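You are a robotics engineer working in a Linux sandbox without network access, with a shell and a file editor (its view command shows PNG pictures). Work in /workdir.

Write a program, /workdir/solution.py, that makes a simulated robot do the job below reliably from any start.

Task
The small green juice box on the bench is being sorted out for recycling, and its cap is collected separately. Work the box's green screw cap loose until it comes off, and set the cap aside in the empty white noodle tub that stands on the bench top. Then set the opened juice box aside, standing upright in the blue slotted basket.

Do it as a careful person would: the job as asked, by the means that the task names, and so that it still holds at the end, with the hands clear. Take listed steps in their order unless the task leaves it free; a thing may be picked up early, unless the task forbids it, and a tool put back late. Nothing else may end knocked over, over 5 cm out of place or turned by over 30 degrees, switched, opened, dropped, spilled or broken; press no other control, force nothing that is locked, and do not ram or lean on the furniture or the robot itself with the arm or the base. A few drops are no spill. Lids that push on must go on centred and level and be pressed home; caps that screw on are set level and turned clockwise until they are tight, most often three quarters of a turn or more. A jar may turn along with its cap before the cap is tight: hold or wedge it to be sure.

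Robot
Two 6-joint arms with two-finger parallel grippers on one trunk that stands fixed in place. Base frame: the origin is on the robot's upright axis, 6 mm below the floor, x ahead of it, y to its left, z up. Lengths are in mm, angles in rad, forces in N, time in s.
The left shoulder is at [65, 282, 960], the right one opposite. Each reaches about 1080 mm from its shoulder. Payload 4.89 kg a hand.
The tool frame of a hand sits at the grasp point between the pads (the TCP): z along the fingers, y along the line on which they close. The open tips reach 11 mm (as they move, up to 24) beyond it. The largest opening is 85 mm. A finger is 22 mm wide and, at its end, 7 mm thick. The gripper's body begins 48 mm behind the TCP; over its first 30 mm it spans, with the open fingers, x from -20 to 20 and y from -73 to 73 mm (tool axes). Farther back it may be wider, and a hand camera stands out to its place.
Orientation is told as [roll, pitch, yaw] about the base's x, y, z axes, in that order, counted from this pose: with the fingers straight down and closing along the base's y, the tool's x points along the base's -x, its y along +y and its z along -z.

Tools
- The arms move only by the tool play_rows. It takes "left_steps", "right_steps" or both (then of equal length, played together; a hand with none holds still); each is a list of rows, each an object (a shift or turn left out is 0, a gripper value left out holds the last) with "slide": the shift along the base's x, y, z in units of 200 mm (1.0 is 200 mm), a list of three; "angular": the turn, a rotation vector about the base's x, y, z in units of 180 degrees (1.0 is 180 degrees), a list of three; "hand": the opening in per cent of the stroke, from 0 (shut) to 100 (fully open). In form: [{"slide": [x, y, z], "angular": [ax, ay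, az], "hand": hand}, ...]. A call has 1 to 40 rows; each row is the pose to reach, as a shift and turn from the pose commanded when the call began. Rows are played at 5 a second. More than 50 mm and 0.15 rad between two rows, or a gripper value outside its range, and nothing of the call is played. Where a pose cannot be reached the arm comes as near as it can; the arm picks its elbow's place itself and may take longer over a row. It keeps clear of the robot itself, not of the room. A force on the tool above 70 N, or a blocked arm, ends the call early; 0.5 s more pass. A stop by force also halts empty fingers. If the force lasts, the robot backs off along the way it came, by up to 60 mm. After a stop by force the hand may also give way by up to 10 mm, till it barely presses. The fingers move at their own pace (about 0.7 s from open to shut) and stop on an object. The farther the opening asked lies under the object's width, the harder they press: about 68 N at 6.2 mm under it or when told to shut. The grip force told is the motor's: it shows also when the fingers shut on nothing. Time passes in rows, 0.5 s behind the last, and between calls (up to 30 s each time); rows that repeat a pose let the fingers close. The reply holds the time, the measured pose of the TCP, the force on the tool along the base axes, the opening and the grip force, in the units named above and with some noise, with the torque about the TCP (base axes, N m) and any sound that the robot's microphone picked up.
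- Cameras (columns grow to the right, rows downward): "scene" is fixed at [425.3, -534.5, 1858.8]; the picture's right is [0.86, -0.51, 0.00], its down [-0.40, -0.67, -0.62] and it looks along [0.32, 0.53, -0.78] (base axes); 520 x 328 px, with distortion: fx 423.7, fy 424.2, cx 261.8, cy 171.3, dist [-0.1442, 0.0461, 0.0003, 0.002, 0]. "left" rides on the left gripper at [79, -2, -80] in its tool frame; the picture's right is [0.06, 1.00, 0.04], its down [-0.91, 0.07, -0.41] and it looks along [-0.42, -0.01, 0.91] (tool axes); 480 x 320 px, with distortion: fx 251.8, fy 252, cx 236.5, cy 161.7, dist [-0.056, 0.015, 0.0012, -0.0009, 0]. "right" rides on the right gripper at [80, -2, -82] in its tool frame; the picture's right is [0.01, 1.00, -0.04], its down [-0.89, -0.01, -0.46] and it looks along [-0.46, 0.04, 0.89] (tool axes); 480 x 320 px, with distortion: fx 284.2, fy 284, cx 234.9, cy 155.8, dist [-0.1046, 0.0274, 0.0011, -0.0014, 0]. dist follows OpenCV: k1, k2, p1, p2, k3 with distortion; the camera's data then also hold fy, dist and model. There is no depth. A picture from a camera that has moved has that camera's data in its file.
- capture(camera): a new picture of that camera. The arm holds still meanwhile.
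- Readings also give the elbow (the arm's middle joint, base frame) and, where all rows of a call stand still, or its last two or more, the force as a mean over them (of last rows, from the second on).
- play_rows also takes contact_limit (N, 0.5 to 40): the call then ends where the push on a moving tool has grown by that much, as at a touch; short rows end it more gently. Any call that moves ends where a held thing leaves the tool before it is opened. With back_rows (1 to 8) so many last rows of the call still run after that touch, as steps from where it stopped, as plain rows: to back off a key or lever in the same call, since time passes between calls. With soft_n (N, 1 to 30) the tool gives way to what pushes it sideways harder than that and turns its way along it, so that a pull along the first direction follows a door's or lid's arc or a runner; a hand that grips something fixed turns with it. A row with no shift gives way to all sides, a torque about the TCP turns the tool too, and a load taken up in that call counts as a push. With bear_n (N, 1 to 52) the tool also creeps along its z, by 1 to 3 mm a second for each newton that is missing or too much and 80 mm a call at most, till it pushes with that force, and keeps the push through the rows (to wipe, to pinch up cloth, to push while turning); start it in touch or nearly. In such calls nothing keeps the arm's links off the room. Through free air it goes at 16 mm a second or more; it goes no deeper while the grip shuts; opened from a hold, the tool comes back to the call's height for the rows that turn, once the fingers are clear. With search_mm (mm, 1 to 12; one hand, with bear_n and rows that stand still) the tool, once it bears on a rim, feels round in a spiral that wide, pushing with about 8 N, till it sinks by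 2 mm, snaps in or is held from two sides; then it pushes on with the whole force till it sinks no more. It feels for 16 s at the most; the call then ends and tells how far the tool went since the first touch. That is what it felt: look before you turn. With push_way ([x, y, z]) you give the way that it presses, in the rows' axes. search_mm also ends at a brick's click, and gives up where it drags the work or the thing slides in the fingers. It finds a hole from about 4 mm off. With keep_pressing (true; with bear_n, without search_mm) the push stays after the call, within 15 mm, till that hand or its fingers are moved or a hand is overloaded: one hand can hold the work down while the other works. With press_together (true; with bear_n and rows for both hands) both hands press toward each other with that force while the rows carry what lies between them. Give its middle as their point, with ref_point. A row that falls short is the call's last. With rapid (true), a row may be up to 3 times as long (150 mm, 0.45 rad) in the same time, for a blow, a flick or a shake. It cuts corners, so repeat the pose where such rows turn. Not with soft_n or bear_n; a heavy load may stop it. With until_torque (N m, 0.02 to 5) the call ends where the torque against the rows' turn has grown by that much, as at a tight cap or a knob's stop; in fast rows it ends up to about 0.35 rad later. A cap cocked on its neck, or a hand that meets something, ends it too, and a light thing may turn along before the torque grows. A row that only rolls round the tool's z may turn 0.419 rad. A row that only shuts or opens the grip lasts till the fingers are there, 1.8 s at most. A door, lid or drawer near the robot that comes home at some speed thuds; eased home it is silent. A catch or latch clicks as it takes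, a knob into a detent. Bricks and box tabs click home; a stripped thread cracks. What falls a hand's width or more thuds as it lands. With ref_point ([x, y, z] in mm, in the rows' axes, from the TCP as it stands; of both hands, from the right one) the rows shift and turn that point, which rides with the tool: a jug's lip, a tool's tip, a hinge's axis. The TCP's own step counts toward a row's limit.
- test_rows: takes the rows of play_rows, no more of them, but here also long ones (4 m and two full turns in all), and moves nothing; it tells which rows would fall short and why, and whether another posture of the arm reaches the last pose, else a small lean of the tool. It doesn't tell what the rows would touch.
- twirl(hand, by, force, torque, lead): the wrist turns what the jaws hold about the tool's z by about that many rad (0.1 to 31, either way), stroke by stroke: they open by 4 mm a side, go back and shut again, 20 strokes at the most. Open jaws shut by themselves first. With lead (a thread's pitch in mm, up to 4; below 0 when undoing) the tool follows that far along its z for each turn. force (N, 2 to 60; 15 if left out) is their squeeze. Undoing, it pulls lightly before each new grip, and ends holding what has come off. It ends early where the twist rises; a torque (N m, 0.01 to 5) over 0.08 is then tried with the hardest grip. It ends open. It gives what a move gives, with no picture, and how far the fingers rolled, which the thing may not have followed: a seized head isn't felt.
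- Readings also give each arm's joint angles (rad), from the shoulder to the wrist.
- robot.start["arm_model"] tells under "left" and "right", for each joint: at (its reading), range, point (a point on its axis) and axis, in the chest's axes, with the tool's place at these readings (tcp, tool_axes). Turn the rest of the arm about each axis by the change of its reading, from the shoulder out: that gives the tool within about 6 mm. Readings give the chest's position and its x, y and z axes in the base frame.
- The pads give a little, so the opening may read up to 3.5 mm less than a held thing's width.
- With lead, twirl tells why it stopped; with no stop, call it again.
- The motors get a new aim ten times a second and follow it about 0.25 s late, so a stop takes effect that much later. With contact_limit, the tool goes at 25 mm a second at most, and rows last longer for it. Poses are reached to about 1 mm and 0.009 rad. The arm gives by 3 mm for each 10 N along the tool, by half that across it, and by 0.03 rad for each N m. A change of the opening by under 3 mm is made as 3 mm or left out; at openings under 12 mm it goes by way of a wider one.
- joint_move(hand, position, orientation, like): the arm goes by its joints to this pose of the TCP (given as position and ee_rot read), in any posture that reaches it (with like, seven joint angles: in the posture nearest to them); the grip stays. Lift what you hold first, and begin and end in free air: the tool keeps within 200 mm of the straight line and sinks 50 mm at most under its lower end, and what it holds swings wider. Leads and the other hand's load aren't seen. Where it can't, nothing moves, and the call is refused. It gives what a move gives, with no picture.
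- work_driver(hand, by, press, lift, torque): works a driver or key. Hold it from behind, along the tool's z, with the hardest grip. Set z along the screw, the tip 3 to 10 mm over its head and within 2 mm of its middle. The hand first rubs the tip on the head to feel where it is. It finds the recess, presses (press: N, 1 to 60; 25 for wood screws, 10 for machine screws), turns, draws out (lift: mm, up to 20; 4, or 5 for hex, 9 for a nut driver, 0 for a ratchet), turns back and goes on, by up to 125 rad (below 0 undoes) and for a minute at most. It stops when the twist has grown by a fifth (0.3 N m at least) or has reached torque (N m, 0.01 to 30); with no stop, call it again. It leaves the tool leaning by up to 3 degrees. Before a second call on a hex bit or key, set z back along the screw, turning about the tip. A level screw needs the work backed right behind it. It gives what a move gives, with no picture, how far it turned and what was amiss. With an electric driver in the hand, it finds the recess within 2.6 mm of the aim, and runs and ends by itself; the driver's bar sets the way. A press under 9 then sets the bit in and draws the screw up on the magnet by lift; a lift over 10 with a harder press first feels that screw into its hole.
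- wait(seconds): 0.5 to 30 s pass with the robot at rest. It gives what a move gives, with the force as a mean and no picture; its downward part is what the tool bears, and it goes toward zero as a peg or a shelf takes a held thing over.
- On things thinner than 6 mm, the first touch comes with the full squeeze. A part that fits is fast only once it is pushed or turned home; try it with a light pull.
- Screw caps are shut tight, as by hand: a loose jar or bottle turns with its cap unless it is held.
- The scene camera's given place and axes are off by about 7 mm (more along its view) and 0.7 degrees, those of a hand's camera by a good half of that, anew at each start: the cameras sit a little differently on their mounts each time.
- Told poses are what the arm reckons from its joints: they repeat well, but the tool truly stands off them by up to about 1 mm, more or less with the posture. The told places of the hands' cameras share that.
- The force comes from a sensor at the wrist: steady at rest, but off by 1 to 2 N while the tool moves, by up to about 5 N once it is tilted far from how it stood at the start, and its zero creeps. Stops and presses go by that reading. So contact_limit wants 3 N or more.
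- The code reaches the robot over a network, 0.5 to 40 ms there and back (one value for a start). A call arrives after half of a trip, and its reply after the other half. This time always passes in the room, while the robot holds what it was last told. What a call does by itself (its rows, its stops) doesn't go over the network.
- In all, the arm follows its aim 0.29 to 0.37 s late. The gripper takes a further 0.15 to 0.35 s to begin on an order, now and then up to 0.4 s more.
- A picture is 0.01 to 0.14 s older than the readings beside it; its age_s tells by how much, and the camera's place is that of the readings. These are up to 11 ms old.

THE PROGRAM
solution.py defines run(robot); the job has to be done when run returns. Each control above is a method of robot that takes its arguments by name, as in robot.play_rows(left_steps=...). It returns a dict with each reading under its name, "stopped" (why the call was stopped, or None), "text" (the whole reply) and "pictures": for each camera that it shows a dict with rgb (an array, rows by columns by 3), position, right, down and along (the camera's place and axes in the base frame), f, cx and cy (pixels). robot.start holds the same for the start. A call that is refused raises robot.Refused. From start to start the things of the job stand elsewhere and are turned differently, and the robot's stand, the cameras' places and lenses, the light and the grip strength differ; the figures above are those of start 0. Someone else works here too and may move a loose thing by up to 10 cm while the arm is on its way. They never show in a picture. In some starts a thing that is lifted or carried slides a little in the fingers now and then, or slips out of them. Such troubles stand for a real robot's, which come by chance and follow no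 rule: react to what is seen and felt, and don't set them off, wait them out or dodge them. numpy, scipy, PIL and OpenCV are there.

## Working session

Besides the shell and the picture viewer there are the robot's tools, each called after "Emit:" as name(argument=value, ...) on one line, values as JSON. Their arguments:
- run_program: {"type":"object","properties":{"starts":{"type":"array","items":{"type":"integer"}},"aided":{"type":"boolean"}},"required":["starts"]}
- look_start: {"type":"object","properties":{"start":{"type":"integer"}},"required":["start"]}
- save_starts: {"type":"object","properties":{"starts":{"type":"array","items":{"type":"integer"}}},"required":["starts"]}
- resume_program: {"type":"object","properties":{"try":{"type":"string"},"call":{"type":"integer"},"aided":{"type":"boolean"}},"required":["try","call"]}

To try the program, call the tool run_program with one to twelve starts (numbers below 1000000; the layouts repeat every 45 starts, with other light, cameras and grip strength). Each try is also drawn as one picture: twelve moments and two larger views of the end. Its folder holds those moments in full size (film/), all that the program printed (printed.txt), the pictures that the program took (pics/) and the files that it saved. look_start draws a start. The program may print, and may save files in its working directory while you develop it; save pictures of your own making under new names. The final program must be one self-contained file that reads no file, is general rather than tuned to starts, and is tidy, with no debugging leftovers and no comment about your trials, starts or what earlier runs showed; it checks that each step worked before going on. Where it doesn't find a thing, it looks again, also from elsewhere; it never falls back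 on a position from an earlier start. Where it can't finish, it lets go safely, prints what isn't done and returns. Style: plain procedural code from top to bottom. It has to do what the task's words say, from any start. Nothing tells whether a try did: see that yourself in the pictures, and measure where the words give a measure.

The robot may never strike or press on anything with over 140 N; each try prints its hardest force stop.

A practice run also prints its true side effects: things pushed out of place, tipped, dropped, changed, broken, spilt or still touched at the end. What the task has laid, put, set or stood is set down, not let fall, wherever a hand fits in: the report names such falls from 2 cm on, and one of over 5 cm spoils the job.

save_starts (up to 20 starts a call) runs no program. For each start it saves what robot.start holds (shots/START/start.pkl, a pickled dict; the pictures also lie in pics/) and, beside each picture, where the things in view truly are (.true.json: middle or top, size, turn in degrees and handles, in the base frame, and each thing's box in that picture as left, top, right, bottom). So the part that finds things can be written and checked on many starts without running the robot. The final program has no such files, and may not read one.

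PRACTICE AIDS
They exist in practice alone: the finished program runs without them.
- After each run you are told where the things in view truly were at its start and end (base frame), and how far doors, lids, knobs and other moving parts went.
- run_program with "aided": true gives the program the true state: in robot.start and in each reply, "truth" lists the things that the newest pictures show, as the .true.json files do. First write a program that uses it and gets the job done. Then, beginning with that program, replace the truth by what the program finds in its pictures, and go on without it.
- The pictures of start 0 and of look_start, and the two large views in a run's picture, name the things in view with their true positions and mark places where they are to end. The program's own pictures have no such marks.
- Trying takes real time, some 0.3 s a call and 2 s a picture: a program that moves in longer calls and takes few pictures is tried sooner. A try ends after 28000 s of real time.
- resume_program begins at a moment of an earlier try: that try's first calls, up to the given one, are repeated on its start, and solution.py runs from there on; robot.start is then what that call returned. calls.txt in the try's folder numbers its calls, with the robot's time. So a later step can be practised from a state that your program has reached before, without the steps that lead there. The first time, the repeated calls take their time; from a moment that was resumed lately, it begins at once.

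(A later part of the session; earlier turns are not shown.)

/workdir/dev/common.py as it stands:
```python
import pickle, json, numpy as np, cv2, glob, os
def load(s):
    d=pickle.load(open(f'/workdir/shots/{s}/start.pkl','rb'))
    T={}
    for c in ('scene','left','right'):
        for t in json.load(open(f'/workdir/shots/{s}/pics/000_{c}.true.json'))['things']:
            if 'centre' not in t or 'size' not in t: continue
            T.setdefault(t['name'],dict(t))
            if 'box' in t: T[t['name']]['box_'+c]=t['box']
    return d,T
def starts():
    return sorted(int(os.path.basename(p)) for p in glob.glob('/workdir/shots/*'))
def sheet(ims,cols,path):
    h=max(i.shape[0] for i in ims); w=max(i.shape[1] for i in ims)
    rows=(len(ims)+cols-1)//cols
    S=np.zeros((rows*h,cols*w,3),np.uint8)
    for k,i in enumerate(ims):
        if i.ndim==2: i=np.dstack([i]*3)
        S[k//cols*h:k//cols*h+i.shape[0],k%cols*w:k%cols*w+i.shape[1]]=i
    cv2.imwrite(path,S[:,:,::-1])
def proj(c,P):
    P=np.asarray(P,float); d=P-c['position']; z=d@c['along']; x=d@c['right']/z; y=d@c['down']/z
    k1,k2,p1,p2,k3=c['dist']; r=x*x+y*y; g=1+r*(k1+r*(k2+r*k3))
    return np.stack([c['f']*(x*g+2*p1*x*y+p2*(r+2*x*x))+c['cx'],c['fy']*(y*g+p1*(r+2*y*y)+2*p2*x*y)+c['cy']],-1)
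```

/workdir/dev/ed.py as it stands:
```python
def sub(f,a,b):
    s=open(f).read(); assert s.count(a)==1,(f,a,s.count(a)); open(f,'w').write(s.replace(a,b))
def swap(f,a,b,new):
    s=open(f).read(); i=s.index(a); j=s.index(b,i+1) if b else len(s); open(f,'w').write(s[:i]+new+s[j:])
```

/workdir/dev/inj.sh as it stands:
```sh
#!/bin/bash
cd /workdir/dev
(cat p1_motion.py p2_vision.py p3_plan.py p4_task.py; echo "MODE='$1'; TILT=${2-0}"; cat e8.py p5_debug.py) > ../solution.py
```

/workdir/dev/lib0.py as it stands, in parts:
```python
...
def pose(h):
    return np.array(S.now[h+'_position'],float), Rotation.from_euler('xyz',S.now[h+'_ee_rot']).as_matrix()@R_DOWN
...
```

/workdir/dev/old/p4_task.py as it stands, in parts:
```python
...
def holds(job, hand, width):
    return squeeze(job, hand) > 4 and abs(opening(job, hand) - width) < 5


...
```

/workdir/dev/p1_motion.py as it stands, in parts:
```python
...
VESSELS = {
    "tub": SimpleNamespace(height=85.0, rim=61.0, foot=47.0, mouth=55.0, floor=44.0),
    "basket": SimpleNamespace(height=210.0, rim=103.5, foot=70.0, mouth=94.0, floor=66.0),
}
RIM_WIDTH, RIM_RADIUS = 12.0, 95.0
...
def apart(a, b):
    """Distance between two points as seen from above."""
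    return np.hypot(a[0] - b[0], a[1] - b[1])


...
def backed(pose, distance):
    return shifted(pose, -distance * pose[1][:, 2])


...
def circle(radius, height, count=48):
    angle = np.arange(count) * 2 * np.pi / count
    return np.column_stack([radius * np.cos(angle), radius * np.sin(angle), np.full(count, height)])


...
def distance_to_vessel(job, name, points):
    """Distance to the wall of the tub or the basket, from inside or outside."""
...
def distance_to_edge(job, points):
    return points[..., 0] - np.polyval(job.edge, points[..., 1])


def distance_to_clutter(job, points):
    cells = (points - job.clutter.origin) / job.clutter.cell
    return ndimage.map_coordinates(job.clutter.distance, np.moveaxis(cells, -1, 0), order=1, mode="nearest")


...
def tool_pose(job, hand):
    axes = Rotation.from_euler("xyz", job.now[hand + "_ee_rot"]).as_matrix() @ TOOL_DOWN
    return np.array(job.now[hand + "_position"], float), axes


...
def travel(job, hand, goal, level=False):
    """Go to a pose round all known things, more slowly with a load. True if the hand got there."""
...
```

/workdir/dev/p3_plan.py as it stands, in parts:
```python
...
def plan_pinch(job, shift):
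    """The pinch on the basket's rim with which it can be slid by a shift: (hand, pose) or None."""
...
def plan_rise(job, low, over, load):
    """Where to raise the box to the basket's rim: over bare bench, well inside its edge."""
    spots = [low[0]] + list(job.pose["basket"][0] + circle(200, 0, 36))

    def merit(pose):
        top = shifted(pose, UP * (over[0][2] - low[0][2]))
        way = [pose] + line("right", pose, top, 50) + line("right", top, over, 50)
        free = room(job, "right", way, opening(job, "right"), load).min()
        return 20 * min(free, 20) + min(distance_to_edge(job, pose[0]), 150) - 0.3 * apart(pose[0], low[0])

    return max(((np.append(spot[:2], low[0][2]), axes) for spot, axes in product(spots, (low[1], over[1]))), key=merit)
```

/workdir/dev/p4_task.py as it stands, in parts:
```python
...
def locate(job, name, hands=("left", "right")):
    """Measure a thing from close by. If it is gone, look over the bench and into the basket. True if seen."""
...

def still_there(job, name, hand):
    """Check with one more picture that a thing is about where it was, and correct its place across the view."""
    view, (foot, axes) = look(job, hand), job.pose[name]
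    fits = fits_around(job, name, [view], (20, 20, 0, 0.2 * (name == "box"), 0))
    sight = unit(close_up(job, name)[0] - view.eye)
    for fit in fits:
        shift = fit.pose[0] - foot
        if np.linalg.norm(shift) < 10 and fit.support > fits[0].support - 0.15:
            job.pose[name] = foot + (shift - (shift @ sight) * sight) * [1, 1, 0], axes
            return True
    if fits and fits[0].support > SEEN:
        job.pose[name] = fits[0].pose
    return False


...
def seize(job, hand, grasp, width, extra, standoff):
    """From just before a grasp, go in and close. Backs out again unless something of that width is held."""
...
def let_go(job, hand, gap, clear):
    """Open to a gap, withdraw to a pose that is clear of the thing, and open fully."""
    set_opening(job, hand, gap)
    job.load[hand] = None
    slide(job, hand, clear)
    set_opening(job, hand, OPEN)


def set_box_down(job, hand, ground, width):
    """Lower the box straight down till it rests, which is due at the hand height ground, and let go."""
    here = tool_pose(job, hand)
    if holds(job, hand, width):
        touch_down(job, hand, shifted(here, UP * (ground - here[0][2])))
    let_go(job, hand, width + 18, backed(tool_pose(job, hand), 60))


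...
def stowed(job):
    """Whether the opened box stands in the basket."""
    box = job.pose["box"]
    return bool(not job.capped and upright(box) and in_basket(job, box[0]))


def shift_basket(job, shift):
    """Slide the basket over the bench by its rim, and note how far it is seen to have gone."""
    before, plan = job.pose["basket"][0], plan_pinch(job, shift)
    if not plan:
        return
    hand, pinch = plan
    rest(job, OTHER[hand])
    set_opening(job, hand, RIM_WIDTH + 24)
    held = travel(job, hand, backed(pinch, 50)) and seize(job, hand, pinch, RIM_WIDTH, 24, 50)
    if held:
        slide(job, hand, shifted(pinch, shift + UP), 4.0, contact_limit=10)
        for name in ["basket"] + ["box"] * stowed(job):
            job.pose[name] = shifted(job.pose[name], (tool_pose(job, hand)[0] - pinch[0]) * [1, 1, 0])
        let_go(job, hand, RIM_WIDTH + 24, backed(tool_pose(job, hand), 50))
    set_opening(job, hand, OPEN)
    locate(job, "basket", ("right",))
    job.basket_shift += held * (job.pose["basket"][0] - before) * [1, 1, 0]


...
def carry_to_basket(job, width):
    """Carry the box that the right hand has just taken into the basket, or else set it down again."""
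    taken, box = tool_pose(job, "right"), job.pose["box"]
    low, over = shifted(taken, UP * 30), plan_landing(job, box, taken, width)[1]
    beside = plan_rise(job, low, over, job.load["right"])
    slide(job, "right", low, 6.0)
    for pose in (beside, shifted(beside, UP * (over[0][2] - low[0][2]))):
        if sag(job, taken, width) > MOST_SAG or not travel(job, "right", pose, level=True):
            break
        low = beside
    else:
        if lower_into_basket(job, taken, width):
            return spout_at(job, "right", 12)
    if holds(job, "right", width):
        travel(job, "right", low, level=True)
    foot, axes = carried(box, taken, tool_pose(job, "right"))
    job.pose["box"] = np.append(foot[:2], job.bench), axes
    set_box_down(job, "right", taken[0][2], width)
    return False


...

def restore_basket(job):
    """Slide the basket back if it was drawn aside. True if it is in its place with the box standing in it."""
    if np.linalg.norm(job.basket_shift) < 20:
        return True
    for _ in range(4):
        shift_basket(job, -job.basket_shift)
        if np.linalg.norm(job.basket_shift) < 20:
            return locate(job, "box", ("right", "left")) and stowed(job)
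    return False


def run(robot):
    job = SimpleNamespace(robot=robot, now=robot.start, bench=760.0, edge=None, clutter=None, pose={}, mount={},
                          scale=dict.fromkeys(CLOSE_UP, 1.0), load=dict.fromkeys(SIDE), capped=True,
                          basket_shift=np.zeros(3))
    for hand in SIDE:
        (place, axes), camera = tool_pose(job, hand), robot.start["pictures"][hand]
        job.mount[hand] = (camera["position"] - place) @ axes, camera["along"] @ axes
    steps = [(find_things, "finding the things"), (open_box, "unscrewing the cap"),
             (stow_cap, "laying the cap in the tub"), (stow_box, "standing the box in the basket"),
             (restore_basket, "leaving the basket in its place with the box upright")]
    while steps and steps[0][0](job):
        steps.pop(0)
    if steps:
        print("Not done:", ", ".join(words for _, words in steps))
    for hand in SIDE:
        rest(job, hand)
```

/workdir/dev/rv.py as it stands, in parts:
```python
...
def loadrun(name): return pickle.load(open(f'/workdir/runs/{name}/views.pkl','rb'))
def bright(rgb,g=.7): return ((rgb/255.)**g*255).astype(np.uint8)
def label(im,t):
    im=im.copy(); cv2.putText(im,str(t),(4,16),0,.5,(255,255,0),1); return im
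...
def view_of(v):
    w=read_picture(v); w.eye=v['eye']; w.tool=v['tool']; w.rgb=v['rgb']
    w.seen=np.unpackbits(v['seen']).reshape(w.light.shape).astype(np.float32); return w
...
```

Emit:
run_program(starts=[1,4,6,8,11,12,14,16,20,23], aided=true)

```text
start 1: the program ran to its end; ended at 213 s after 146 calls; force stops 0; side effects: none; picture: runs/024_start1/film.png
truly, at the start (base frame, mm): juice box middle [771.0, 48.0, 822.0], turned 123.0 degrees; noodle tub middle [781.0, 409.0, 806.0], turned -36.0 degrees; blue waste basket top [912.0, -129.0, 767.0], turned -1.0 degrees; lid middle [771.0, 48.0, 879.0], turned 123.0 degrees; waste basket middle [912.0, -129.0, 869.0], turned -1.0 degrees
truly, at the end (base frame, mm): juice box middle [933.0, -135.0, 826.0], turned 164.0 degrees; noodle tub middle [781.0, 409.0, 806.0], turned -36.0 degrees; lid middle [781.0, 408.0, 773.0], turned 144.0 degrees

start 4: the program ran to its end; ended at 319 s after 218 calls; force stops 0; side effects: none; picture: runs/024_start4/film.png
truly, at the start (base frame, mm): juice box middle [840.0, 291.0, 819.0], turned -1.0 degrees; noodle tub middle [726.0, 274.0, 803.0], turned -116.0 degrees; blue waste basket top [898.0, -46.0, 764.0], turned -12.0 degrees; lid middle [840.0, 291.0, 876.0], turned -1.0 degrees; waste basket middle [898.0, -46.0, 865.0], turned -12.0 degrees
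truly, at the end (base frame, mm): juice box middle [917.0, -34.0, 823.0], turned -152.0 degrees; noodle tub middle [726.0, 274.0, 803.0], turned -116.0 degrees; lid middle [725.0, 274.0, 770.0], turned 49.0 degrees

start 6: the program ran to its end; ended at 495 s after 320 calls; force stops 0; side effects: none; picture: runs/024_start6/film.png
truly, at the start (base frame, mm): juice box middle [798.0, 283.0, 824.0], turned -12.0 degrees; noodle tub middle [851.0, 546.0, 808.0], turned -165.0 degrees; lid middle [798.0, 283.0, 881.0], turned -12.0 degrees; waste basket middle [934.0, 0.0, 871.0], turned 0.0 degrees
truly, at the end (base frame, mm): juice box middle [979.0, -22.0, 828.0], turned -95.0 degrees; noodle tub middle [851.0, 546.0, 808.0], turned -165.0 degrees; blue waste basket top [956.0, -23.0, 769.0], turned 8.0 degrees

start 8: the program ran to its end; ended at 320 s after 211 calls; force stops 0; side effects: none; picture: runs/024_start8/film.png
truly, at the start (base frame, mm): juice box middle [724.0, -61.0, 827.0], turned -60.0 degrees; noodle tub middle [792.0, 287.0, 810.0], turned 63.0 degrees; blue waste basket top [879.0, -120.0, 771.0], turned -7.0 degrees; lid middle [724.0, -61.0, 884.0], turned -60.0 degrees; waste basket middle [879.0, -120.0, 873.0], turned -7.0 degrees; paper ball middle [977.0, -268.0, 786.0], turned -41.0 degrees
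truly, at the end (base frame, mm): juice box middle [899.0, -109.0, 831.0], turned -155.0 degrees; noodle tub middle [792.0, 287.0, 810.0], turned 63.0 degrees

start 11: the program ran to its end; ended at 453 s after 290 calls; force stops 0; side effects: none; picture: runs/024_start11/film.png
truly, at the start (base frame, mm): juice box middle [867.0, 292.0, 813.0], turned 179.0 degrees; noodle tub middle [711.0, 282.0, 797.0], turned 97.0 degrees; blue waste basket top [864.0, -128.0, 758.0], turned 16.0 degrees; waste basket middle [864.0, -128.0, 860.0], turned 16.0 degrees; lid middle [867.0, 292.0, 870.0], turned 179.0 degrees
truly, at the end (base frame, mm): juice box middle [868.0, -128.0, 817.0], turned -158.0 degrees; noodle tub middle [711.0, 282.0, 797.0], turned 97.0 degrees; blue waste basket top [867.0, -128.0, 758.0], turned 15.0 degrees; lid middle [712.0, 282.0, 764.0], turned -132.0 degrees

start 12: the program ran to its end; ended at 258 s after 170 calls; force stops 0; side effects: none; picture: runs/024_start12/film.png
truly, at the start (base frame, mm): juice box middle [747.0, 11.0, 812.0], turned -162.0 degrees; noodle tub middle [795.0, 423.0, 796.0], turned 72.0 degrees; blue waste basket top [868.0, -95.0, 757.0], turned -6.0 degrees; lid middle [747.0, 11.0, 869.0], turned -162.0 degrees; waste basket middle [868.0, -95.0, 858.0], turned -6.0 degrees
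truly, at the end (base frame, mm): juice box middle [869.0, -96.0, 816.0], turned -152.0 degrees; noodle tub middle [796.0, 423.0, 796.0], turned 72.0 degrees; lid middle [797.0, 423.0, 762.0], turned -117.0 degrees

start 14: the program ran to its end; ended at 299 s after 203 calls; force stops 0; side effects: none; picture: runs/024_start14/film.png
truly, at the start (base frame, mm): juice box middle [823.0, 206.0, 811.0], turned -143.0 degrees; noodle tub middle [724.0, 580.0, 795.0], turned -28.0 degrees; blue waste basket top [879.0, -48.0, 756.0], turned -1.0 degrees; lid middle [823.0, 206.0, 868.0], turned -143.0 degrees; green basket's bag middle [961.0, 589.0, 891.0]; green basket's bag drawstring middle [968.0, 595.0, 894.0]; waste basket middle [962.0, 588.0, 858.0], turned 4.0 degrees; waste basket middle [879.0, -48.0, 858.0], turned -1.0 degrees; orange peel middle [961.0, 588.0, 833.0], turned 74.0 degrees; paper ball middle [924.0, 256.0, 776.0], turned -107.0 degrees; outer folded bag strip middle [979.0, 369.0, 764.0], its own corners [[869.0, 421.0, 753.0], [877.0, 301.0, 753.0], [984.0, 309.0, 753.0], [975.0, 428.0, 753.0]], 37% lying open; wad of stained kitchen paper middle [963.0, 588.0, 792.0], turned 89.0 degrees; bin bag roll middle [999.0, 370.0, 771.0], turned -86.0 degrees; inner folded bag strip middle [998.0, 370.0, 769.0], its own corners [[976.0, 428.0, 753.0], [985.0, 309.0, 753.0], [1006.0, 310.0, 754.0], [997.0, 430.0, 754.0]], 15% lying open
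truly, at the end (base frame, mm): juice box middle [901.0, -52.0, 815.0], turned -10.0 degrees; noodle tub middle [725.0, 580.0, 795.0], turned -28.0 degrees; blue waste basket top [879.0, -48.0, 756.0], turned -1.0 degrees; lid middle [726.0, 579.0, 762.0], turned -141.0 degrees

start 16: the program ran to its end; ended at 359 s after 259 calls; force stops 0; side effects: none; picture: runs/024_start16/film.png
truly, at the start (base frame, mm): juice box middle [867.0, 162.0, 823.0], turned 44.0 degrees; noodle tub middle [690.0, 355.0, 807.0], turned 88.0 degrees; blue waste basket top [881.0, 14.0, 768.0], turned 14.0 degrees; waste basket middle [881.0, 14.0, 869.0], turned 14.0 degrees; paper ball middle [951.0, -111.0, 785.0], turned -47.0 degrees; lid middle [867.0, 162.0, 880.0], turned 44.0 degrees
truly, at the end (base frame, mm): juice box middle [904.0, 10.0, 827.0], turned -8.0 degrees; noodle tub middle [690.0, 355.0, 807.0], turned 88.0 degrees; lid middle [690.0, 355.0, 774.0], turned 31.0 degrees

start 20: the program ran to its end; ended at 248 s after 168 calls; force stops 0; side effects: none; picture: runs/024_start20/film.png
truly, at the start (base frame, mm): juice box middle [735.0, 165.0, 816.0], turned -152.0 degrees; noodle tub middle [731.0, 268.0, 800.0], turned 76.0 degrees; lid middle [735.0, 165.0, 873.0], turned -152.0 degrees; waste basket middle [861.0, -6.0, 863.0], turned 0.0 degrees; outer folded bag strip middle [993.0, 375.0, 769.0], its own corners [[885.0, 432.0, 758.0], [888.0, 312.0, 758.0], [995.0, 315.0, 758.0], [992.0, 435.0, 758.0]], 37% lying open; paper ball middle [977.0, 162.0, 779.0], turned -38.0 degrees; bin bag roll middle [1013.0, 375.0, 776.0], turned -88.0 degrees; inner folded bag strip middle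 [1013.0, 375.0, 774.0], its own corners [[993.0, 435.0, 758.0], [996.0, 315.0, 758.0], [1018.0, 316.0, 758.0], [1014.0, 435.0, 758.0]], 15% lying open; green basket's bag middle [986.0, 596.0, 896.0]
truly, at the end (base frame, mm): juice box middle [879.0, 6.0, 820.0], turned 121.0 degrees; noodle tub middle [731.0, 268.0, 800.0], turned 76.0 degrees; light switch rocker middle [390.0, -726.0, 1190.0], turned to 7.0 degrees (shut -7.0, open 7.0); lid middle [732.0, 268.0, 767.0], turned -116.0 degrees
truly, parts that move: light switch rocker turns from -7 (shut) to 7 (open) degrees: 7 at the start, 7 to 7 on the way, 7 at the end

start 23: the program ran to its end; ended at 347 s after 235 calls; force stops 0; side effects: none; picture: runs/024_start23/film.png
truly, at the start (base frame, mm): juice box middle [931.0, 88.0, 822.0], turned -67.0 degrees; noodle tub middle [750.0, 295.0, 806.0], turned 65.0 degrees; waste basket middle [947.0, -66.0, 868.0], turned 16.0 degrees
truly, at the end (base frame, mm): juice box middle [988.0, -83.0, 826.0], turned 24.0 degrees; noodle tub middle [750.0, 295.0, 806.0], turned 65.0 degrees; lid middle [749.0, 295.0, 773.0], turned -38.0 degrees
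```

```bash
cd /workdir/dev && for s in 6 23 11; do echo == $s; sed -n '/INJECT/,$p' ../runs/024_start$s/log.txt | grep "TRUE\|move_box\|shift_basket\|NOTE\|False\|carry_to\|STOP" | grep -v "noodle\|lid" | sed 's/  */ /g; s/play_rows stopped//; s/the force on the tool changed.*/touch/' | cut -c1-170 | head -34; done
```

```text
== 6
 TRUE v24 juice box [870.0, 83.0, 789.0] z[764.0, 813.0] yaw 155.0 tilt 91
 TRUE v24 waste basket [955.0, -28.0, 871.0] z[765.0, 976.0] yaw 1.0 tilt 0
 222s #153 shift_basket [-61.1 -22.2 0. ] -> None
 TRUE v32 waste basket [896.0, -46.0, 871.0] z[765.0, 976.0] yaw 4.0 tilt 0
 270s #182 move_box left <[871.1 82. 804. ] az-26 ln15 x154> 36.9 <[867. 125. 788.5] az-180 ln90 x0> -> None
 STOP #197  in row 3 (left hand): touch
 TRUE v37 juice box [812.0, 125.0, 789.0] z[764.0, 813.0] yaw 4.0 tilt 91
 321s #210 move_box right <[815.8 123.9 804. ] az-0 ln20 x180> 36.8 <[760. 125. 765.] az0 ln0 x-100> -> None
 STOP #220  in row 16 (right hand): the held thing left the tool; the commanded pose is now the measured one 
 TRUE v40 juice box [821.0, 127.0, 789.0] z[764.0, 813.0] yaw 0.0 tilt 91
 359s #235 move_box left <[824.6 126.2 804. ] az-3 ln30 x177> 36.7 <[835. 125. 765.] az0 ln0 x80> -> None
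 STOP #251  in row 13 (left hand): touch
 TRUE v45 juice box [835.0, 126.0, 824.0] z[765.0, 884.0] yaw -100.0 tilt 0
 422s #271 carry_to_basket 46.6 -> True
 TRUE v48 juice box [835.0, 126.0, 853.0] z[794.0, 912.0] yaw -100.0 tilt 0
 TRUE v49 juice box [767.0, 109.0, 855.0] z[796.0, 914.0] yaw -100.0 tilt 0
 TRUE v50 juice box [767.0, 109.0, 1065.0] z[1006.0, 1124.0] yaw -100.0 tilt 0
 TRUE v51 juice box [869.0, -39.0, 1063.0] z[1004.0, 1122.0] yaw -101.0 tilt 0
 STOP #286  in row 11 (right hand): touch
 TRUE v52 juice box [918.0, -50.0, 829.0] z[769.0, 888.0] yaw -101.0 tilt 0
 TRUE v52 waste basket [896.0, -45.0, 871.0] z[765.0, 976.0] yaw 4.0 tilt 0
 TRUE v53 juice box [918.0, -50.0, 828.0] z[769.0, 888.0] yaw -101.0 tilt 0
 454s #291 shift_basket [60.5 16.6 -0. ] -> None
 TRUE v54 juice box [979.0, -22.0, 828.0] z[769.0, 888.0] yaw -95.0 tilt 0
 TRUE v54 waste basket [956.0, -23.0, 871.0] z[765.0, 976.0] yaw 8.0 tilt 0
== 23
 TRUE v24 juice box [871.0, 12.0, 786.0] z[762.0, 811.0] yaw 131.0 tilt 91
 TRUE v24 waste basket [974.0, -91.0, 868.0] z[763.0, 973.0] yaw 13.0 tilt 0
 204s #149 move_box left <[870.9 12.3 803.3] az-57 ln15 x123> 37.0 <[886.4 125. 786.2] az180 ln90 x-0> -> None
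 STOP #164  in row 13 (left hand): touch
 TRUE v31 juice box [828.0, 126.0, 786.0] z[762.0, 811.0] yaw 3.0 tilt 91
 257s #179 move_box right <[830.6 125.6 803.3] az-0 ln20 x180> 37.0 <[829.4 125. 764.3] az0 ln0 x-100> -> None
 STOP #195  in row 13 (right hand): touch
 TRUE v34 juice box [829.0, 125.0, 822.0] z[763.0, 881.0] yaw 80.0 tilt 0
 310s #213 carry_to_basket 36.6 -> True
 TRUE v37 juice box [829.0, 125.0, 851.0] z[792.0, 910.0] yaw 79.0 tilt 0
 TRUE v38 juice box [820.0, 41.0, 853.0] z[794.0, 912.0] yaw 79.0 tilt 0
 TRUE v39 juice box [820.0, 41.0, 1064.0] z[1005.0, 1123.0] yaw 79.0 tilt 0
 TRUE v40 juice box [942.0, -104.0, 1066.0] z[1007.0, 1125.0] yaw 24.0 tilt 0
 STOP #228  in row 15 (right hand): touch
 TRUE v41 juice box [988.0, -82.0, 826.0] z[767.0, 885.0] yaw 24.0 tilt 0
 TRUE v42 juice box [988.0, -83.0, 826.0] z[767.0, 885.0] yaw 24.0 tilt 0
== 11
 NOTE #123 right hand out of reach, approached as far as the arm can row 2 (row 2: joint 3 at its end (1 is at the shoulder); short by 12.0 mm and 0.0 rad)
 TRUE v24 juice box [781.0, -28.0, 778.0] z[753.0, 802.0] yaw 47.0 tilt 91
 218s #150 shift_basket [-32.5 -56.3 0. ] -> None
 TRUE v32 waste basket [835.0, -181.0, 860.0] z[754.0, 965.0] yaw 15.0 tilt 0
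 257s #177 move_box left <[781.4 -25.6 792.5] az0 ln0 x53> 36.9 <[875.8 25. 777.3] az180 ln90 x-0> -> None
 STOP #192  in row 14 (left hand): touch
 TRUE v37 juice box [817.0, 25.0, 778.0] z[753.0, 802.0] yaw 3.0 tilt 91
 311s #205 move_box left <[819.6 24.3 792.5] az0 ln30 x-180> 36.9 <[843.8 25. 753.5] az0 ln0 x80> -> None
 STOP #221  in row 12 (left hand): touch
 TRUE v40 juice box [846.0, 24.0, 813.0] z[754.0, 872.0] yaw -100.0 tilt 0
 383s #243 carry_to_basket 36.6 -> True
 TRUE v43 juice box [845.0, 25.0, 843.0] z[784.0, 903.0] yaw -100.0 tilt 1
 TRUE v44 juice box [767.0, 10.0, 844.0] z[785.0, 903.0] yaw -100.0 tilt 1
 TRUE v45 juice box [766.0, 11.0, 1056.0] z[997.0, 1116.0] yaw -100.0 tilt 1
 TRUE v46 juice box [833.0, -179.0, 1061.0] z[1002.0, 1120.0] yaw -158.0 tilt 1
 STOP #258  in row 16 (right hand): touch
 TRUE v47 juice box [835.0, -180.0, 818.0] z[759.0, 877.0] yaw -158.0 tilt 1
 TRUE v48 juice box [835.0, -181.0, 817.0] z[758.0, 876.0] yaw -158.0 tilt 0
 417s #263 shift_basket [31.3 50.9 -0. ] -> None
 TRUE v49 juice box [868.0, -128.0, 817.0] z[758.0, 876.0] yaw -158.0 tilt 0
 TRUE v49 waste basket [867.0, -128.0, 860.0] z[754.0, 965.0] yaw 15.0 tilt 0
```

```bash
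cd /workdir/dev && cat > c8.py <<'EOF'
from ed import *
f='p4_task.py'
sub(f,'''    before, plan = job.pose["basket"][0], plan_pinch(job, shift)
''','''    plan = plan_pinch(job, shift)
''')
sub(f,'''    locate(job, "basket", ("right",))
    job.basket_shift += held * (job.pose["basket"][0] - before) * [1, 1, 0]
''','''    locate_basket(job, own_doing=held)
''')
sub(f,'"""Slide the basket over the bench by its rim, and note how far it is seen to have gone."""','"""Slide the basket over the bench by its rim, and see where it has gone."""')
sub(f,'''def still_there(''','''def locate_basket(job, own_doing=False):
    """Measure the basket. If the robot has moved it, remember where it belongs. True if it was seen."""
    before = job.pose["basket"][0]
    seen = locate(job, "basket", ("right",))
    if not own_doing:
        job.basket_home = job.basket_home + job.pose["basket"][0] - before
    return seen


def still_there(''')
EOF
echo
```

```text
(no output)
```

```bash
cd /workdir/dev && cat > c8.py <<'EOF'
from ed import *
f='p4_task.py'
sub(f,'''    before, plan = job.pose["basket"][0], plan_pinch(job, shift)
''','''    job.home.setdefault("basket", job.pose["basket"])
    plan = plan_pinch(job, shift)
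''')
sub(f,'''    job.basket_shift += held * (job.pose["basket"][0] - before) * [1, 1, 0]
''','')
sub(f,'''    held = travel(job, hand, backed(pinch, 50)) and seize(job, hand, pinch, RIM_WIDTH, 24, 50)
    if held:
''','''    if travel(job, hand, backed(pinch, 50)) and seize(job, hand, pinch, RIM_WIDTH, 24, 50):
''')
sub(f,'"""Slide the basket over the bench by its rim, and note how far it is seen to have gone."""','"""Slide the basket over the bench by its rim, and see where it has gone."""')
swap(f,'def restore_basket(','def run(','''def restore_basket(job):
    """Slide the basket back if it was drawn or knocked aside. True if it is there with the box standing in it."""
    home = job.home.get("basket", job.pose["basket"])[0]
    for shifts in range(4):
        if apart(job.pose["basket"][0], home) < 22:
            return shifts == 0 or (locate(job, "box", ("right", "left")) and stowed(job))
        shift_basket(job, (home - job.pose["basket"][0]) * [1, 1, 0])
    return False


''')
sub(f,''' capped=True,
                          basket_shift=np.zeros(3))''',''' home={}, capped=True)''')
sub(f,'''        travel(job, "right", low, level=True)
    foot, axes''','''        travel(job, "right", low, level=True)
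    if not holds(job, "right", width):
        job.home.setdefault("basket", job.pose["basket"])
    foot, axes''')
sub(f,'''    let_go(job, hand, width + 18, backed(tool_pose(job, hand), 60))
''','''    here = tool_pose(job, hand)
    let_go(job, hand, width + 18, backed(here, 60) if here[0][2] < job.bench + 180 else here)
''')
f='p3_plan.py'
sub(f,'circle(200, 0, 36))','circle(215, 0, 36))')
sub(f,'''        return 20 * min(free, 20) + min(distance_to_edge(job, pose[0]), 150) - 0.3 * apart(pose[0], low[0])
''','''        ground = np.append(pose[0][:2], job.bench + 15)
        around = min(distance_to_edge(job, ground), 150) + min(distance_to_clutter(job, ground[None])[0], 90)
        around += sum(min(distance_to_vessel(job, name, ground), 130) for name in VESSELS) / 2
        return 20 * min(free, 20) + around - 0.3 * apart(pose[0], low[0])
''')
EOF
python c8.py && ./inj.sh over 0.0
```

```text
(no output)
```

Emit:
run_program(starts=[1,3,5,7,12,15,28,32], aided=true)

```text
start 1: the program ran to its end; ended at 366 s after 274 calls; force stops 0; side effects: juice tipped; spare basket was pushed out of place; juice was dropped, not set down; picture: runs/025_start1/film.png
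truly, at the start (base frame, mm): juice box middle [771.0, 48.0, 822.0], turned 123.0 degrees; noodle tub middle [781.0, 409.0, 806.0], turned -36.0 degrees; blue waste basket top [912.0, -129.0, 767.0], turned -1.0 degrees; lid middle [771.0, 48.0, 879.0], turned 123.0 degrees; waste basket middle [912.0, -129.0, 869.0], turned -1.0 degrees
truly, at the end (base frame, mm): juice box middle [727.0, -200.0, 786.0], turned -149.0 degrees; noodle tub middle [781.0, 409.0, 806.0], turned -36.0 degrees; blue waste basket top [739.0, -189.0, 767.0], turned 11.0 degrees; waste basket middle [739.0, -189.0, 869.0], turned 11.0 degrees; lid middle [783.0, 407.0, 773.0], turned 144.0 degrees
Not done: standing the box in the basket, leaving the basket in its place with the box upright

start 3: the program ran to its end; ended at 527 s after 366 calls; force stops 0; side effects: none; picture: runs/025_start3/film.png
truly, at the start (base frame, mm): juice box middle [714.0, 206.0, 817.0], turned -117.0 degrees; noodle tub middle [740.0, 397.0, 800.0], turned -4.0 degrees; lid middle [714.0, 206.0, 874.0], turned -117.0 degrees; waste basket middle [957.0, -54.0, 863.0], turned 3.0 degrees
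truly, at the end (base frame, mm): juice box middle [971.0, -45.0, 821.0], turned -154.0 degrees; noodle tub middle [740.0, 397.0, 800.0], turned -4.0 degrees; light switch rocker middle [498.0, -779.0, 1191.0], turned to 7.0 degrees (shut -7.0, open 7.0)
truly, parts that move: light switch rocker turns from -7 (shut) to 7 (open) degrees: 7 at the start, 7 to 7 on the way, 7 at the end

start 5: the program ran to its end; ended at 717 s after 506 calls; force stops 0; side effects: none; picture: runs/025_start5/film.png
truly, at the start (base frame, mm): juice box middle [855.0, 81.0, 812.0], turned 84.0 degrees; noodle tub middle [799.0, 510.0, 796.0], turned -159.0 degrees; blue waste basket top [956.0, -69.0, 757.0], turned 13.0 degrees; lid middle [855.0, 81.0, 869.0], turned 84.0 degrees; waste basket middle [956.0, -69.0, 858.0], turned 13.0 degrees
truly, at the end (base frame, mm): juice box middle [973.0, -68.0, 816.0], turned -180.0 degrees; noodle tub middle [800.0, 510.0, 796.0], turned -159.0 degrees; lid middle [801.0, 511.0, 762.0], turned 123.0 degrees

start 7: the program ran to its end; ended at 460 s after 305 calls; force stops 0; side effects: none; picture: runs/025_start7/film.png
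truly, at the start (base frame, mm): juice box middle [828.0, 143.0, 818.0], turned -106.0 degrees; noodle tub middle [719.0, 298.0, 802.0], turned 124.0 degrees; blue waste basket top [883.0, -109.0, 763.0], turned -4.0 degrees; lid middle [828.0, 143.0, 875.0], turned -106.0 degrees; waste basket middle [883.0, -109.0, 864.0], turned -4.0 degrees
truly, at the end (base frame, mm): juice box middle [902.0, -93.0, 822.0], turned -151.0 degrees; noodle tub middle [719.0, 298.0, 802.0], turned 124.0 degrees; blue waste basket top [882.0, -105.0, 763.0], turned 9.0 degrees

start 12: the program ran to its end; ended at 194 s after 142 calls; force stops 0; side effects: juice was dropped, not set down; picture: runs/025_start12/film.png
truly, at the start (base frame, mm): juice box middle [747.0, 11.0, 812.0], turned -162.0 degrees; noodle tub middle [795.0, 423.0, 796.0], turned 72.0 degrees; blue waste basket top [868.0, -95.0, 757.0], turned -6.0 degrees; lid middle [747.0, 11.0, 869.0], turned -162.0 degrees; waste basket middle [868.0, -95.0, 858.0], turned -6.0 degrees
truly, at the end (base frame, mm): juice box middle [859.0, -64.0, 816.0], turned 174.0 degrees; noodle tub middle [795.0, 423.0, 796.0], turned 72.0 degrees; lid middle [796.0, 422.0, 762.0], turned -141.0 degrees

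start 15: the program ran to its end; ended at 277 s after 206 calls; force stops 0; side effects: none; picture: runs/025_start15/film.png
truly, at the start (base frame, mm): juice box middle [689.0, 141.0, 811.0], turned 5.0 degrees; noodle tub middle [839.0, 394.0, 795.0], turned -68.0 degrees; blue waste basket top [886.0, -151.0, 756.0], turned 10.0 degrees; waste basket middle [886.0, -151.0, 857.0], turned 10.0 degrees; lid middle [689.0, 141.0, 868.0], turned 5.0 degrees; paper ball middle [970.0, -262.0, 771.0], turned -11.0 degrees
truly, at the end (base frame, mm): juice box middle [906.0, -158.0, 815.0], turned -16.0 degrees; noodle tub middle [839.0, 394.0, 795.0], turned -68.0 degrees; blue waste basket top [886.0, -151.0, 756.0], turned 10.0 degrees; lid middle [841.0, 394.0, 761.0], turned 23.0 degrees

start 28: the program ran to its end; ended at 392 s after 265 calls; force stops 0; side effects: none; picture: runs/025_start28/film.png
truly, at the start (base frame, mm): juice box middle [857.0, 106.0, 814.0], turned -28.0 degrees; noodle tub middle [758.0, 296.0, 798.0], turned -80.0 degrees; lid middle [857.0, 106.0, 871.0], turned -28.0 degrees
truly, at the end (base frame, mm): juice box middle [927.0, -163.0, 818.0], turned 22.0 degrees; noodle tub middle [758.0, 296.0, 798.0], turned -80.0 degrees

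start 32: the program ran to its end; ended at 287 s after 188 calls; force stops 0; side effects: none; picture: runs/025_start32/film.png
truly, at the start (base frame, mm): juice box middle [756.0, 43.0, 810.0], turned 81.0 degrees; noodle tub middle [832.0, 326.0, 794.0], turned -127.0 degrees; blue waste basket top [930.0, -135.0, 755.0], turned -5.0 degrees; lid middle [756.0, 43.0, 867.0], turned 81.0 degrees; waste basket middle [930.0, -135.0, 856.0], turned -5.0 degrees; paper ball middle [1013.0, -300.0, 769.0], turned -69.0 degrees
truly, at the end (base frame, mm): juice box middle [951.0, -141.0, 814.0], turned 163.0 degrees; noodle tub middle [832.0, 326.0, 794.0], turned -127.0 degrees; blue waste basket top [930.0, -135.0, 755.0], turned -5.0 degrees; lid middle [833.0, 327.0, 760.0], turned 98.0 degrees
```

```bash
cd /workdir/dev && cat > an2.sh <<'EOF'
#!/bin/bash
for s in ${@:2}; do echo == $s; sed -n '/INJECT/,$p' ../runs/$1_start$s/log.txt | grep "TRUE.*juice.*tilt [1-9][0-9]\|move_box\|shift_basket\|NOTE\|False\|carry_to\|STOP.*left the\|survey\|INJ" | sed 's/  */ /g; s/play_rows stopped//; s/; the commanded.*//' | cut -c1-150 | head -${N-26}; done
EOF
chmod +x an2.sh; ./an2.sh 025 5 1; grep -m3 -A3 "locate box" <(sed -n '/INJECT/,$p' ../runs/025_start1/log.txt) | grep find_thing | cut -c1-200
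```

```text
== 5
INJECT over 3 9 [ 864. 24.7 1089.3]
 646s #452 carry_to_basket 35.8 -> False
 680s #482 carry_to_basket 36.1 -> True
== 1
INJECT over 7 10 [ 887. -91.2 1099.7]
 TRUE v22 juice box [893.0, -138.0, 786.0] z[766.0, 805.0] yaw -151.0 tilt 90
 158s #110 make_workable -> False
 171s #128 shift_basket [-141.7 118.9 0. ] -> None
 TRUE v30 juice box [757.0, -17.0, 786.0] z[766.0, 805.0] yaw -148.0 tilt 90
 224s #162 survey [box] -> True
 266s #200 shift_basket [ -32.1 -182.2 0. ] -> None
 TRUE v46 juice box [727.0, -200.0, 786.0] z[766.0, 805.0] yaw -149.0 tilt 90
 319s #234 survey [box] -> True
      162s #116 find_thing  -> [fit<[864.8 -86.4 783.4] az-61 ln90 x29> s1.011 sup0.75 n303] box[v24,v25] all [(0.75, 303), (0.41, 196), (0.4, 201), (0.4, 199)]
      218s #156 find_thing  -> [] box[v32,v33] all [(0.25, 43), (0.2, 117), (0.15, 172), (0.09, 202)]
      314s #228 find_thing  -> [] box[v48,v49] all [(0.0, 330), (0.0, 321)]
```

```bash
cd /workdir/dev && sed -n '/INJECT/,$p' ../runs/025_start5/log.txt | grep -v "travel.*True" | sed 's/  */ /g' | cut -c1-190 | head -24; python rv.py 025_start5:26,27,28
```

```text
INJECT over 3 9 [ 864. 24.7 1089.3]
 616s #423 let_go right 54.2 <[ 864.3 24.6 1089.2] az0 ln22 x-0> -> None | at [ 864.3 24.6 1089.2] gap 85.1 sq 0.0 F [-0.7, 0.5, 0.8]
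 620s #426 locate basket (right) -> True
 TRUE v77 juice box [843.0, 59.0, 812.0] z[753.0, 871.0] yaw 179.0 tilt 0
 624s #432 find_thing -> [fit<[956.2 -66.8 755.3] az0 ln0 x0> s0.994 sup0.97 n278] basket[v77,v78] all [(0.97, 278), (0.14, 317)]
 624s #432 make_workable -> True
 624s #432 locate box (right,left) -> True
 628s #438 find_thing -> [fit<[844.2 60.8 751.2] az0 ln0 x-2> s0.994 sup0.74 n269] box[v79,v80] all [(0.74, 269), (0.36, 302), (0.12, 296), (0.11, 262)]
 633s #444 find_thing -> [fit<[843.8 60.1 755. ] az0 ln0 x-2> s0.981 sup0.75 n325] box[v81,v82] all [(0.75, 326), (0.75, 325), (0.36, 327), (0.36, 327)]
 633s #444 take right box <[841.8 60.2 844.7] az-2 ln22 x-2> 35.8 24 85 -> True
 636s #446 still_there box right -> True
 636s #447 find_thing -> [fit<[843.7 59.7 755. ] az0 ln0 x-2> s0.981 sup0.76 n191] box[v83] all [(0.76, 191), (0.76, 191), (0.31, 190), (0.31, 190)]
 636s #447 seize right <[841.7 59.7 844.7] az-2 ln22 x-2> 35.8 24 85 -> True
 639s #449 approach right <[841.7 59.7 844.7] az-2 ln22 x-2> -> True | at [841.1 60.4 844.2] gap 60.5 sq 0.0 F [-0.6, -0.2, 0.7]
 643s #450 close_on right 35.8 22 -> True | at [841.1 60.3 844.4] gap 34.3 sq 23.5 F [-0.6, -0.1, 1.0]
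 646s #452 carry_to_basket 35.8 -> False
 649s #453 sag <[841.1 60.3 844.4] az-2 ln22 x-2> 35.8 -> 21.5
 TRUE v84 juice box [842.0, 60.0, 829.0] z[770.0, 889.0] yaw 178.0 tilt 0
 650s #456 touch_down right <[841.8 60.3 844.4] az-2 ln22 x-2> -> 12.9 | at [841.1 60.3 857.3] gap 34.3 sq 22.5 F [-0.5, 0.0, -0.7]
 STOP #458 play_rows stopped in row 4 (right hand): the force on the tool changed by as much as was asked; the commanded pose now l 
 652s #458 let_go right 53.8 <[818.6 61.1 912.9] az-2 ln22 x-2> -> None | at [818.3 61.4 912.8] gap 85.1 sq 0.1 F [0.0, -0.1, 0.3]
 657s #461 locate basket (right) -> True
 TRUE v85 juice box [842.0, 60.0, 812.0] z[753.0, 871.0] yaw 178.0 tilt 0
 662s #467 find_thing -> [fit<[957.6 -67.7 751.3] az0 ln0 x-0> s1.000 sup0.92 n280] basket[v85,v86] all [(0.92, 280), (0.11, 315)]
```

View /workdir/view/b.png

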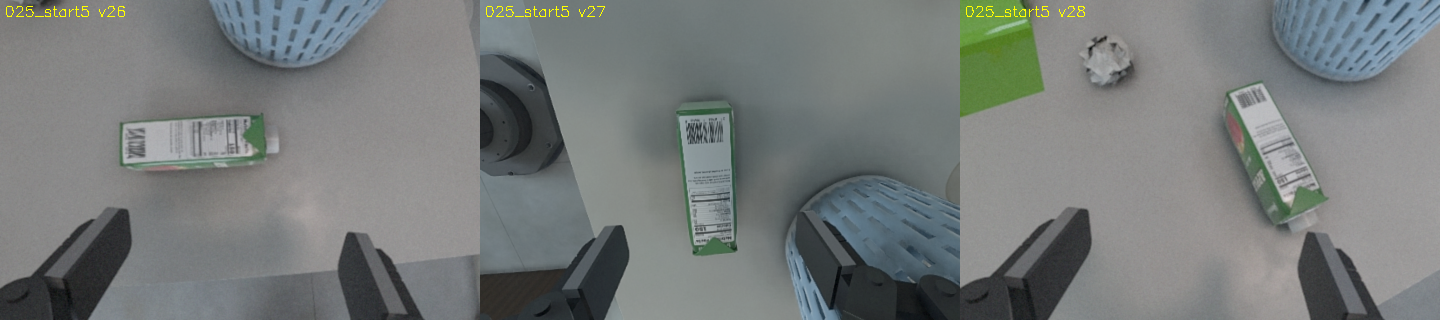

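```bash
cd /workdir/dev && sed -i "s#sed -n '/INJECT/,\$p'#sed -n \"/\${FROM-INJECT}/,\\\\\$p\"#" an2.sh && FROM=stow_box N=34 ./an2.sh 025 5 3 | cut -c1-135
```

```text
== 5
 STOP #92  in row 1 (right hand): the held thing left the tool
 146s #93 carry_to_basket 47.6 -> False
 150s #98 travel right <[ 819.8 97.2 1086.5] az-1 ln22 x-1> -> False | at [ 819.4 97.2 1009.2] gap 41.1 sq 0.0 F [0.1, 0.0, 0.4]
 STOP #100  in row 7 (right hand): the held thing left the tool
 NOTE #100 heard thud
 TRUE v21 juice box [820.0, 14.0, 776.0] z[751.0, 800.0] yaw -89.0 tilt 91
 167s #121 move_box left <[820.8 16.9 789.2] az0 ln0 x89> 36.6 <[899.5 75. 774.5] az-180 ln90 x0> -> None
 TRUE v28 juice box [841.0, 75.0, 776.0] z[751.0, 800.0] yaw 177.0 tilt 91
 220s #150 move_box right <[844.5 75.4 789.2] az-1 ln20 x179> 37.2 <[817.5 125. 750.2] az0 ln0 x-100> -> None
 STOP #160  in row 16 (right hand): the held thing left the tool
 TRUE v31 juice box [923.0, 73.0, 776.0] z[751.0, 800.0] yaw -170.0 tilt 91
 258s #175 move_box left <[926.4 73.3 789.2] az-5 ln40 x175> 37.0 <[867.5 100. 750.2] az0 ln0 x80> -> None
 318s #213 carry_to_basket 46.5 -> False
 STOP #214  in row 2 (right hand): the held thing left the tool
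 344s #238 carry_to_basket 46.1 -> False
 348s #243 travel right <[ 818.9 97.1 1085.9] az-1 ln22 x-1> -> False | at [ 818.4 97.4 1053.6] gap 39.6 sq 0.0 F [0.1, 0.4, 0.6]
 STOP #245  in row 9 (right hand): the held thing left the tool
 NOTE #245 heard thud
 TRUE v46 juice box [888.0, 157.0, 771.0] z[752.0, 791.0] yaw 141.0 tilt 90
 374s #272 survey [box] -> True
 415s #306 move_box left <[888.7 157.8 781.2] az0 ln0 x-130> 47.3 <[899.5 125. 765.1] az180 ln90 x-90> -> None
 TRUE v63 juice box [843.0, 125.0, 771.0] z[752.0, 791.0] yaw -89.0 tilt 90
 482s #341 move_box left <[846.5 125.6 781.2] az-0 ln20 x180> 46.9 <[767.5 25. 750.2] az0 ln0 x20> -> None
 512s #356 travel left <[762.4 39.3 862.3] az-70 ln70 x-70> -> False | at [762.5 39.7 862.5] gap 37.6 sq 0.1 F [2.9, 2.6, -2.5]
 STOP #358  in row 29 (left hand): the held thing left the tool
 TRUE v66 juice box [767.0, 109.0, 771.0] z[752.0, 791.0] yaw 31.0 tilt 90
 537s #375 move_box left <[767.2 107.9 781.2] az-59 ln30 x121> 47.2 <[842.5 75. 750.2] az0 ln0 x0> -> None
 606s #412 carry_to_basket 36.2 -> False
 612s #419 lower_into_basket <[841.3 81.1 842.8] az-0 ln22 x-0> 36.2 -> False
 612s #420 travel right <[ 919.5 -66.3 1090.6] az-1 ln22 x-0> -> False | at [ 864.3 24.6 1089.2] gap 27.5 sq 0.1 F [-0.7, 0.5, 0.7]
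 NOTE #421 heard thud
INJECT over 3 9 [ 864. 24.7 1089.3]
 646s #452 carry_to_basket 35.8 -> False
 680s #482 carry_to_basket 36.1 -> True
== 3
 140s #92 carry_to_basket 36.5 -> False
 146s #99 lower_into_basket <[713.4 204.9 850.2] az64 ln22 x63> 36.5 -> False
 146s #100 travel right <[ 924.6 -69.2 1094.5] az27 ln22 x27> -> False | at [ 845.4 24.3 1094. ] gap 29.0 sq 0.1 F [-0.3, -1.0, -0.1]
 NOTE #101 heard thud
INJECT over 3 10 [ 845.4 24.3 1094. ]
 TRUE v22 juice box [791.0, -40.0, 781.0] z[756.0, 806.0] yaw 49.0 tilt 91
 175s #126 move_box right <[793.5 -39.2 796.4] az48 ln20 x-132> 36.8 <[807.5 125. 757.4] az0 ln0 x-100> -> None
 194s #136 travel right <[805.1 110.1 869.6] az80 ln70 x80> -> False | at [769.4 58.8 913.5] gap 30.4 sq 0.0 F [-1.0, -0.9, 0.3]
 STOP #138  in row 31 (right hand): the held thing left the tool
 TRUE v29 juice box [751.0, 153.0, 781.0] z[756.0, 806.0] yaw -64.0 tilt 91
 218s #159 move_box left <[751.3 152.5 796.4] az-57 ln40 x123> 36.9 <[809.5 100. 757.4] az0 ln0 x60> -> None
 STOP #171  in row 15 (left hand): the held thing left the tool
 TRUE v36 juice box [756.0, 146.0, 781.0] z[756.0, 806.0] yaw -54.0 tilt 91
 260s #188 move_box left <[759.2 144.6 796.4] az-57 ln40 x123> 37.0 <[809.5 100. 757.4] az0 ln0 x60> -> None
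 STOP #200  in row 13 (left hand): the held thing left the tool
 TRUE v41 juice box [771.0, 132.0, 781.0] z[756.0, 806.0] yaw -60.0 tilt 91
 302s #217 move_box left <[773.7 131. 796.4] az-60 ln40 x120> 36.9 <[811.5 75. 757.4] az0 ln0 x60> -> None
 327s #229 travel left <[819.4 88.3 869.5] az-120 ln50 x-120> -> False | at [811.5 95.7 873. ] gap 30.0 sq 0.0 F [0.4, -0.5, 1.0]
 STOP #231  in row 26 (left hand): the held thing left the tool
 TRUE v46 juice box [764.0, 18.0, 781.0] z[756.0, 806.0] yaw 38.0 tilt 91
 353s #248 move_box left <[766.9 18.3 796.4] az34 ln40 x-146> 36.8 <[811.5 75. 757.4] az0 ln0 x60> -> None
 STOP #260  in row 12 (left hand): the held thing left the tool
 TRUE v51 juice box [774.0, 24.0, 781.0] z[756.0, 806.0] yaw 40.0 tilt 91
 393s #277 move_box left <[775. 24.2 796.4] az35 ln40 x-145> 37.0 <[811.5 75. 757.4] az0 ln0 x60> -> None
 460s #315 carry_to_basket 36.5 -> False
 491s #344 carry_to_basket 36.5 -> True
```

```bash
cd /workdir/dev && cat > st.py <<'EOF'
import glob,re,collections,sys
S=collections.defaultdict(list)
for f in sorted(glob.glob('/workdir/runs/0*/log.txt')):
    run=int(f.split('/')[-2][:3])
    if run<int(sys.argv[1]) or run==22: continue
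    st=int(f.split('start')[1].split('/')[0]); cur=None; out=''; sq=0
    for l in open(f):
        if ' take ' in l and ' box ' in l and '-> True' in l:
            out+='.'; cur=True
        elif ' let_go' in l or 'INJECT' in l: cur=None
        elif cur:
            m=re.search(r'close_on.*sq ([\d.]+)',l)
            if m: sq=float(m[1])
            if 'held thing left' in l: out=out[:-1]+'X'; cur=None; S['sq'].append(sq)
            m=re.search(r' sag .*-> ([\d.]+|inf)',l)
            if m and float(m[1])>9: out=out[:-1]+'s'
    S[st].append(out)
print(sorted(S.pop('sq')))
print('; '.join(f"{k}: {' '.join(S[k])}" for k in sorted(S)))
EOF
python st.py 17
```

```text
[22.2, 24.9, 25.6, 26.1, 27.5, 29.7, 29.7, 29.7, 30.2, 30.5, 31.5, 31.6, 32.1, 32.6, 36.1, 36.1, 36.3, 37.0, 38.3, 39.1, 39.4, 40.1, 49.9]
0: X.X X..; 1: .s .; 3: ss  .XXXXX.ss; 4: ...s; 5: X.X.XX.X..ss; 6: ...X..; 7: ....s; 8: ...s; 11: ....s; 12: ... ..; 13:  ..; 14: ....; 15: X. s..s; 16: .s .s.X.s; 17: .X.s; 18: .s; 19: .X. .s; 20: .s ..s; 21: ..; 22: ..; 23: .s ....s; 24: .s; 25: .ss; 26:  .s; 27: .s; 28: . .XX.s; 29: .s; 30: XsXs; 31:   s; 32: . ...; 33: .s; 34: ..; 58: .Xs; 103: .s
```

```bash
cd /workdir/dev && cat > s3.py <<'EOF'
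from rv import *
import re
ims=[]
for f in sorted(glob.glob('/workdir/runs/01[78]*/log.txt')):
    n=f.split('/')[-2]; vals=[float(x) for x in re.findall(r' sag .*-> ([\d.]+|inf)',open(f).read())]
    print(n[4:],vals[-4:],end='; ')
    if vals and vals[-1]>9 and len(ims)<12:
        v=loadrun(n)['V'][-2]; w=view_of(v)
        ims+=[label(bright(v['rgb'])[120:,90:390],f'{n} {vals[-1]}'),np.dstack([(w.green*255).astype(np.uint8)]*3)[120:,90:390]]
sheet(ims,4,'../view/b.png')
EOF
python s3.py
```

```text
start0 [0.6, 1.1]; start15 [2.4, 6.9, 1.2, 4.7]; start16 [12.4, 12.2, 11.8, inf]; start17 [11.1, 11.2, 11.6, inf]; start18 [4.7, 4.5, 4.4, inf]; start19 [2.2, 2.4]; start20 [2.3, 2.7, 2.1, inf]; start21 [4.2, 4.2, 4.0, 0.0]; start22 [1.0, 1.0, 1.1, 3.0]; start23 [0.0, 0.0, 0.0, inf]; start24 [7.2, 5.4, 7.4, inf]; start3 [1.5, 6.1, 6.0, inf]; start0 [3.5, 3.2, 3.8, 6.5]; start19 [4.7, 3.5, 4.0, inf]; start25 [0.9, 0.4, 0.1, inf]; start26 []; start27 [4.0, 4.0, 3.9, inf]; start28 [0.5, 0.3, 0.3, 0.0]; start29 [3.4, 4.1, 4.4, inf]; start30 [4.3, 4.7, 0.0, inf]; start31 []; start32 [0.0, 0.0, 0.0, 0.0]; start33 [2.7, 2.3, 2.4, inf]; start34 [0.0, 0.2, 0.0, 0.0]; 
```

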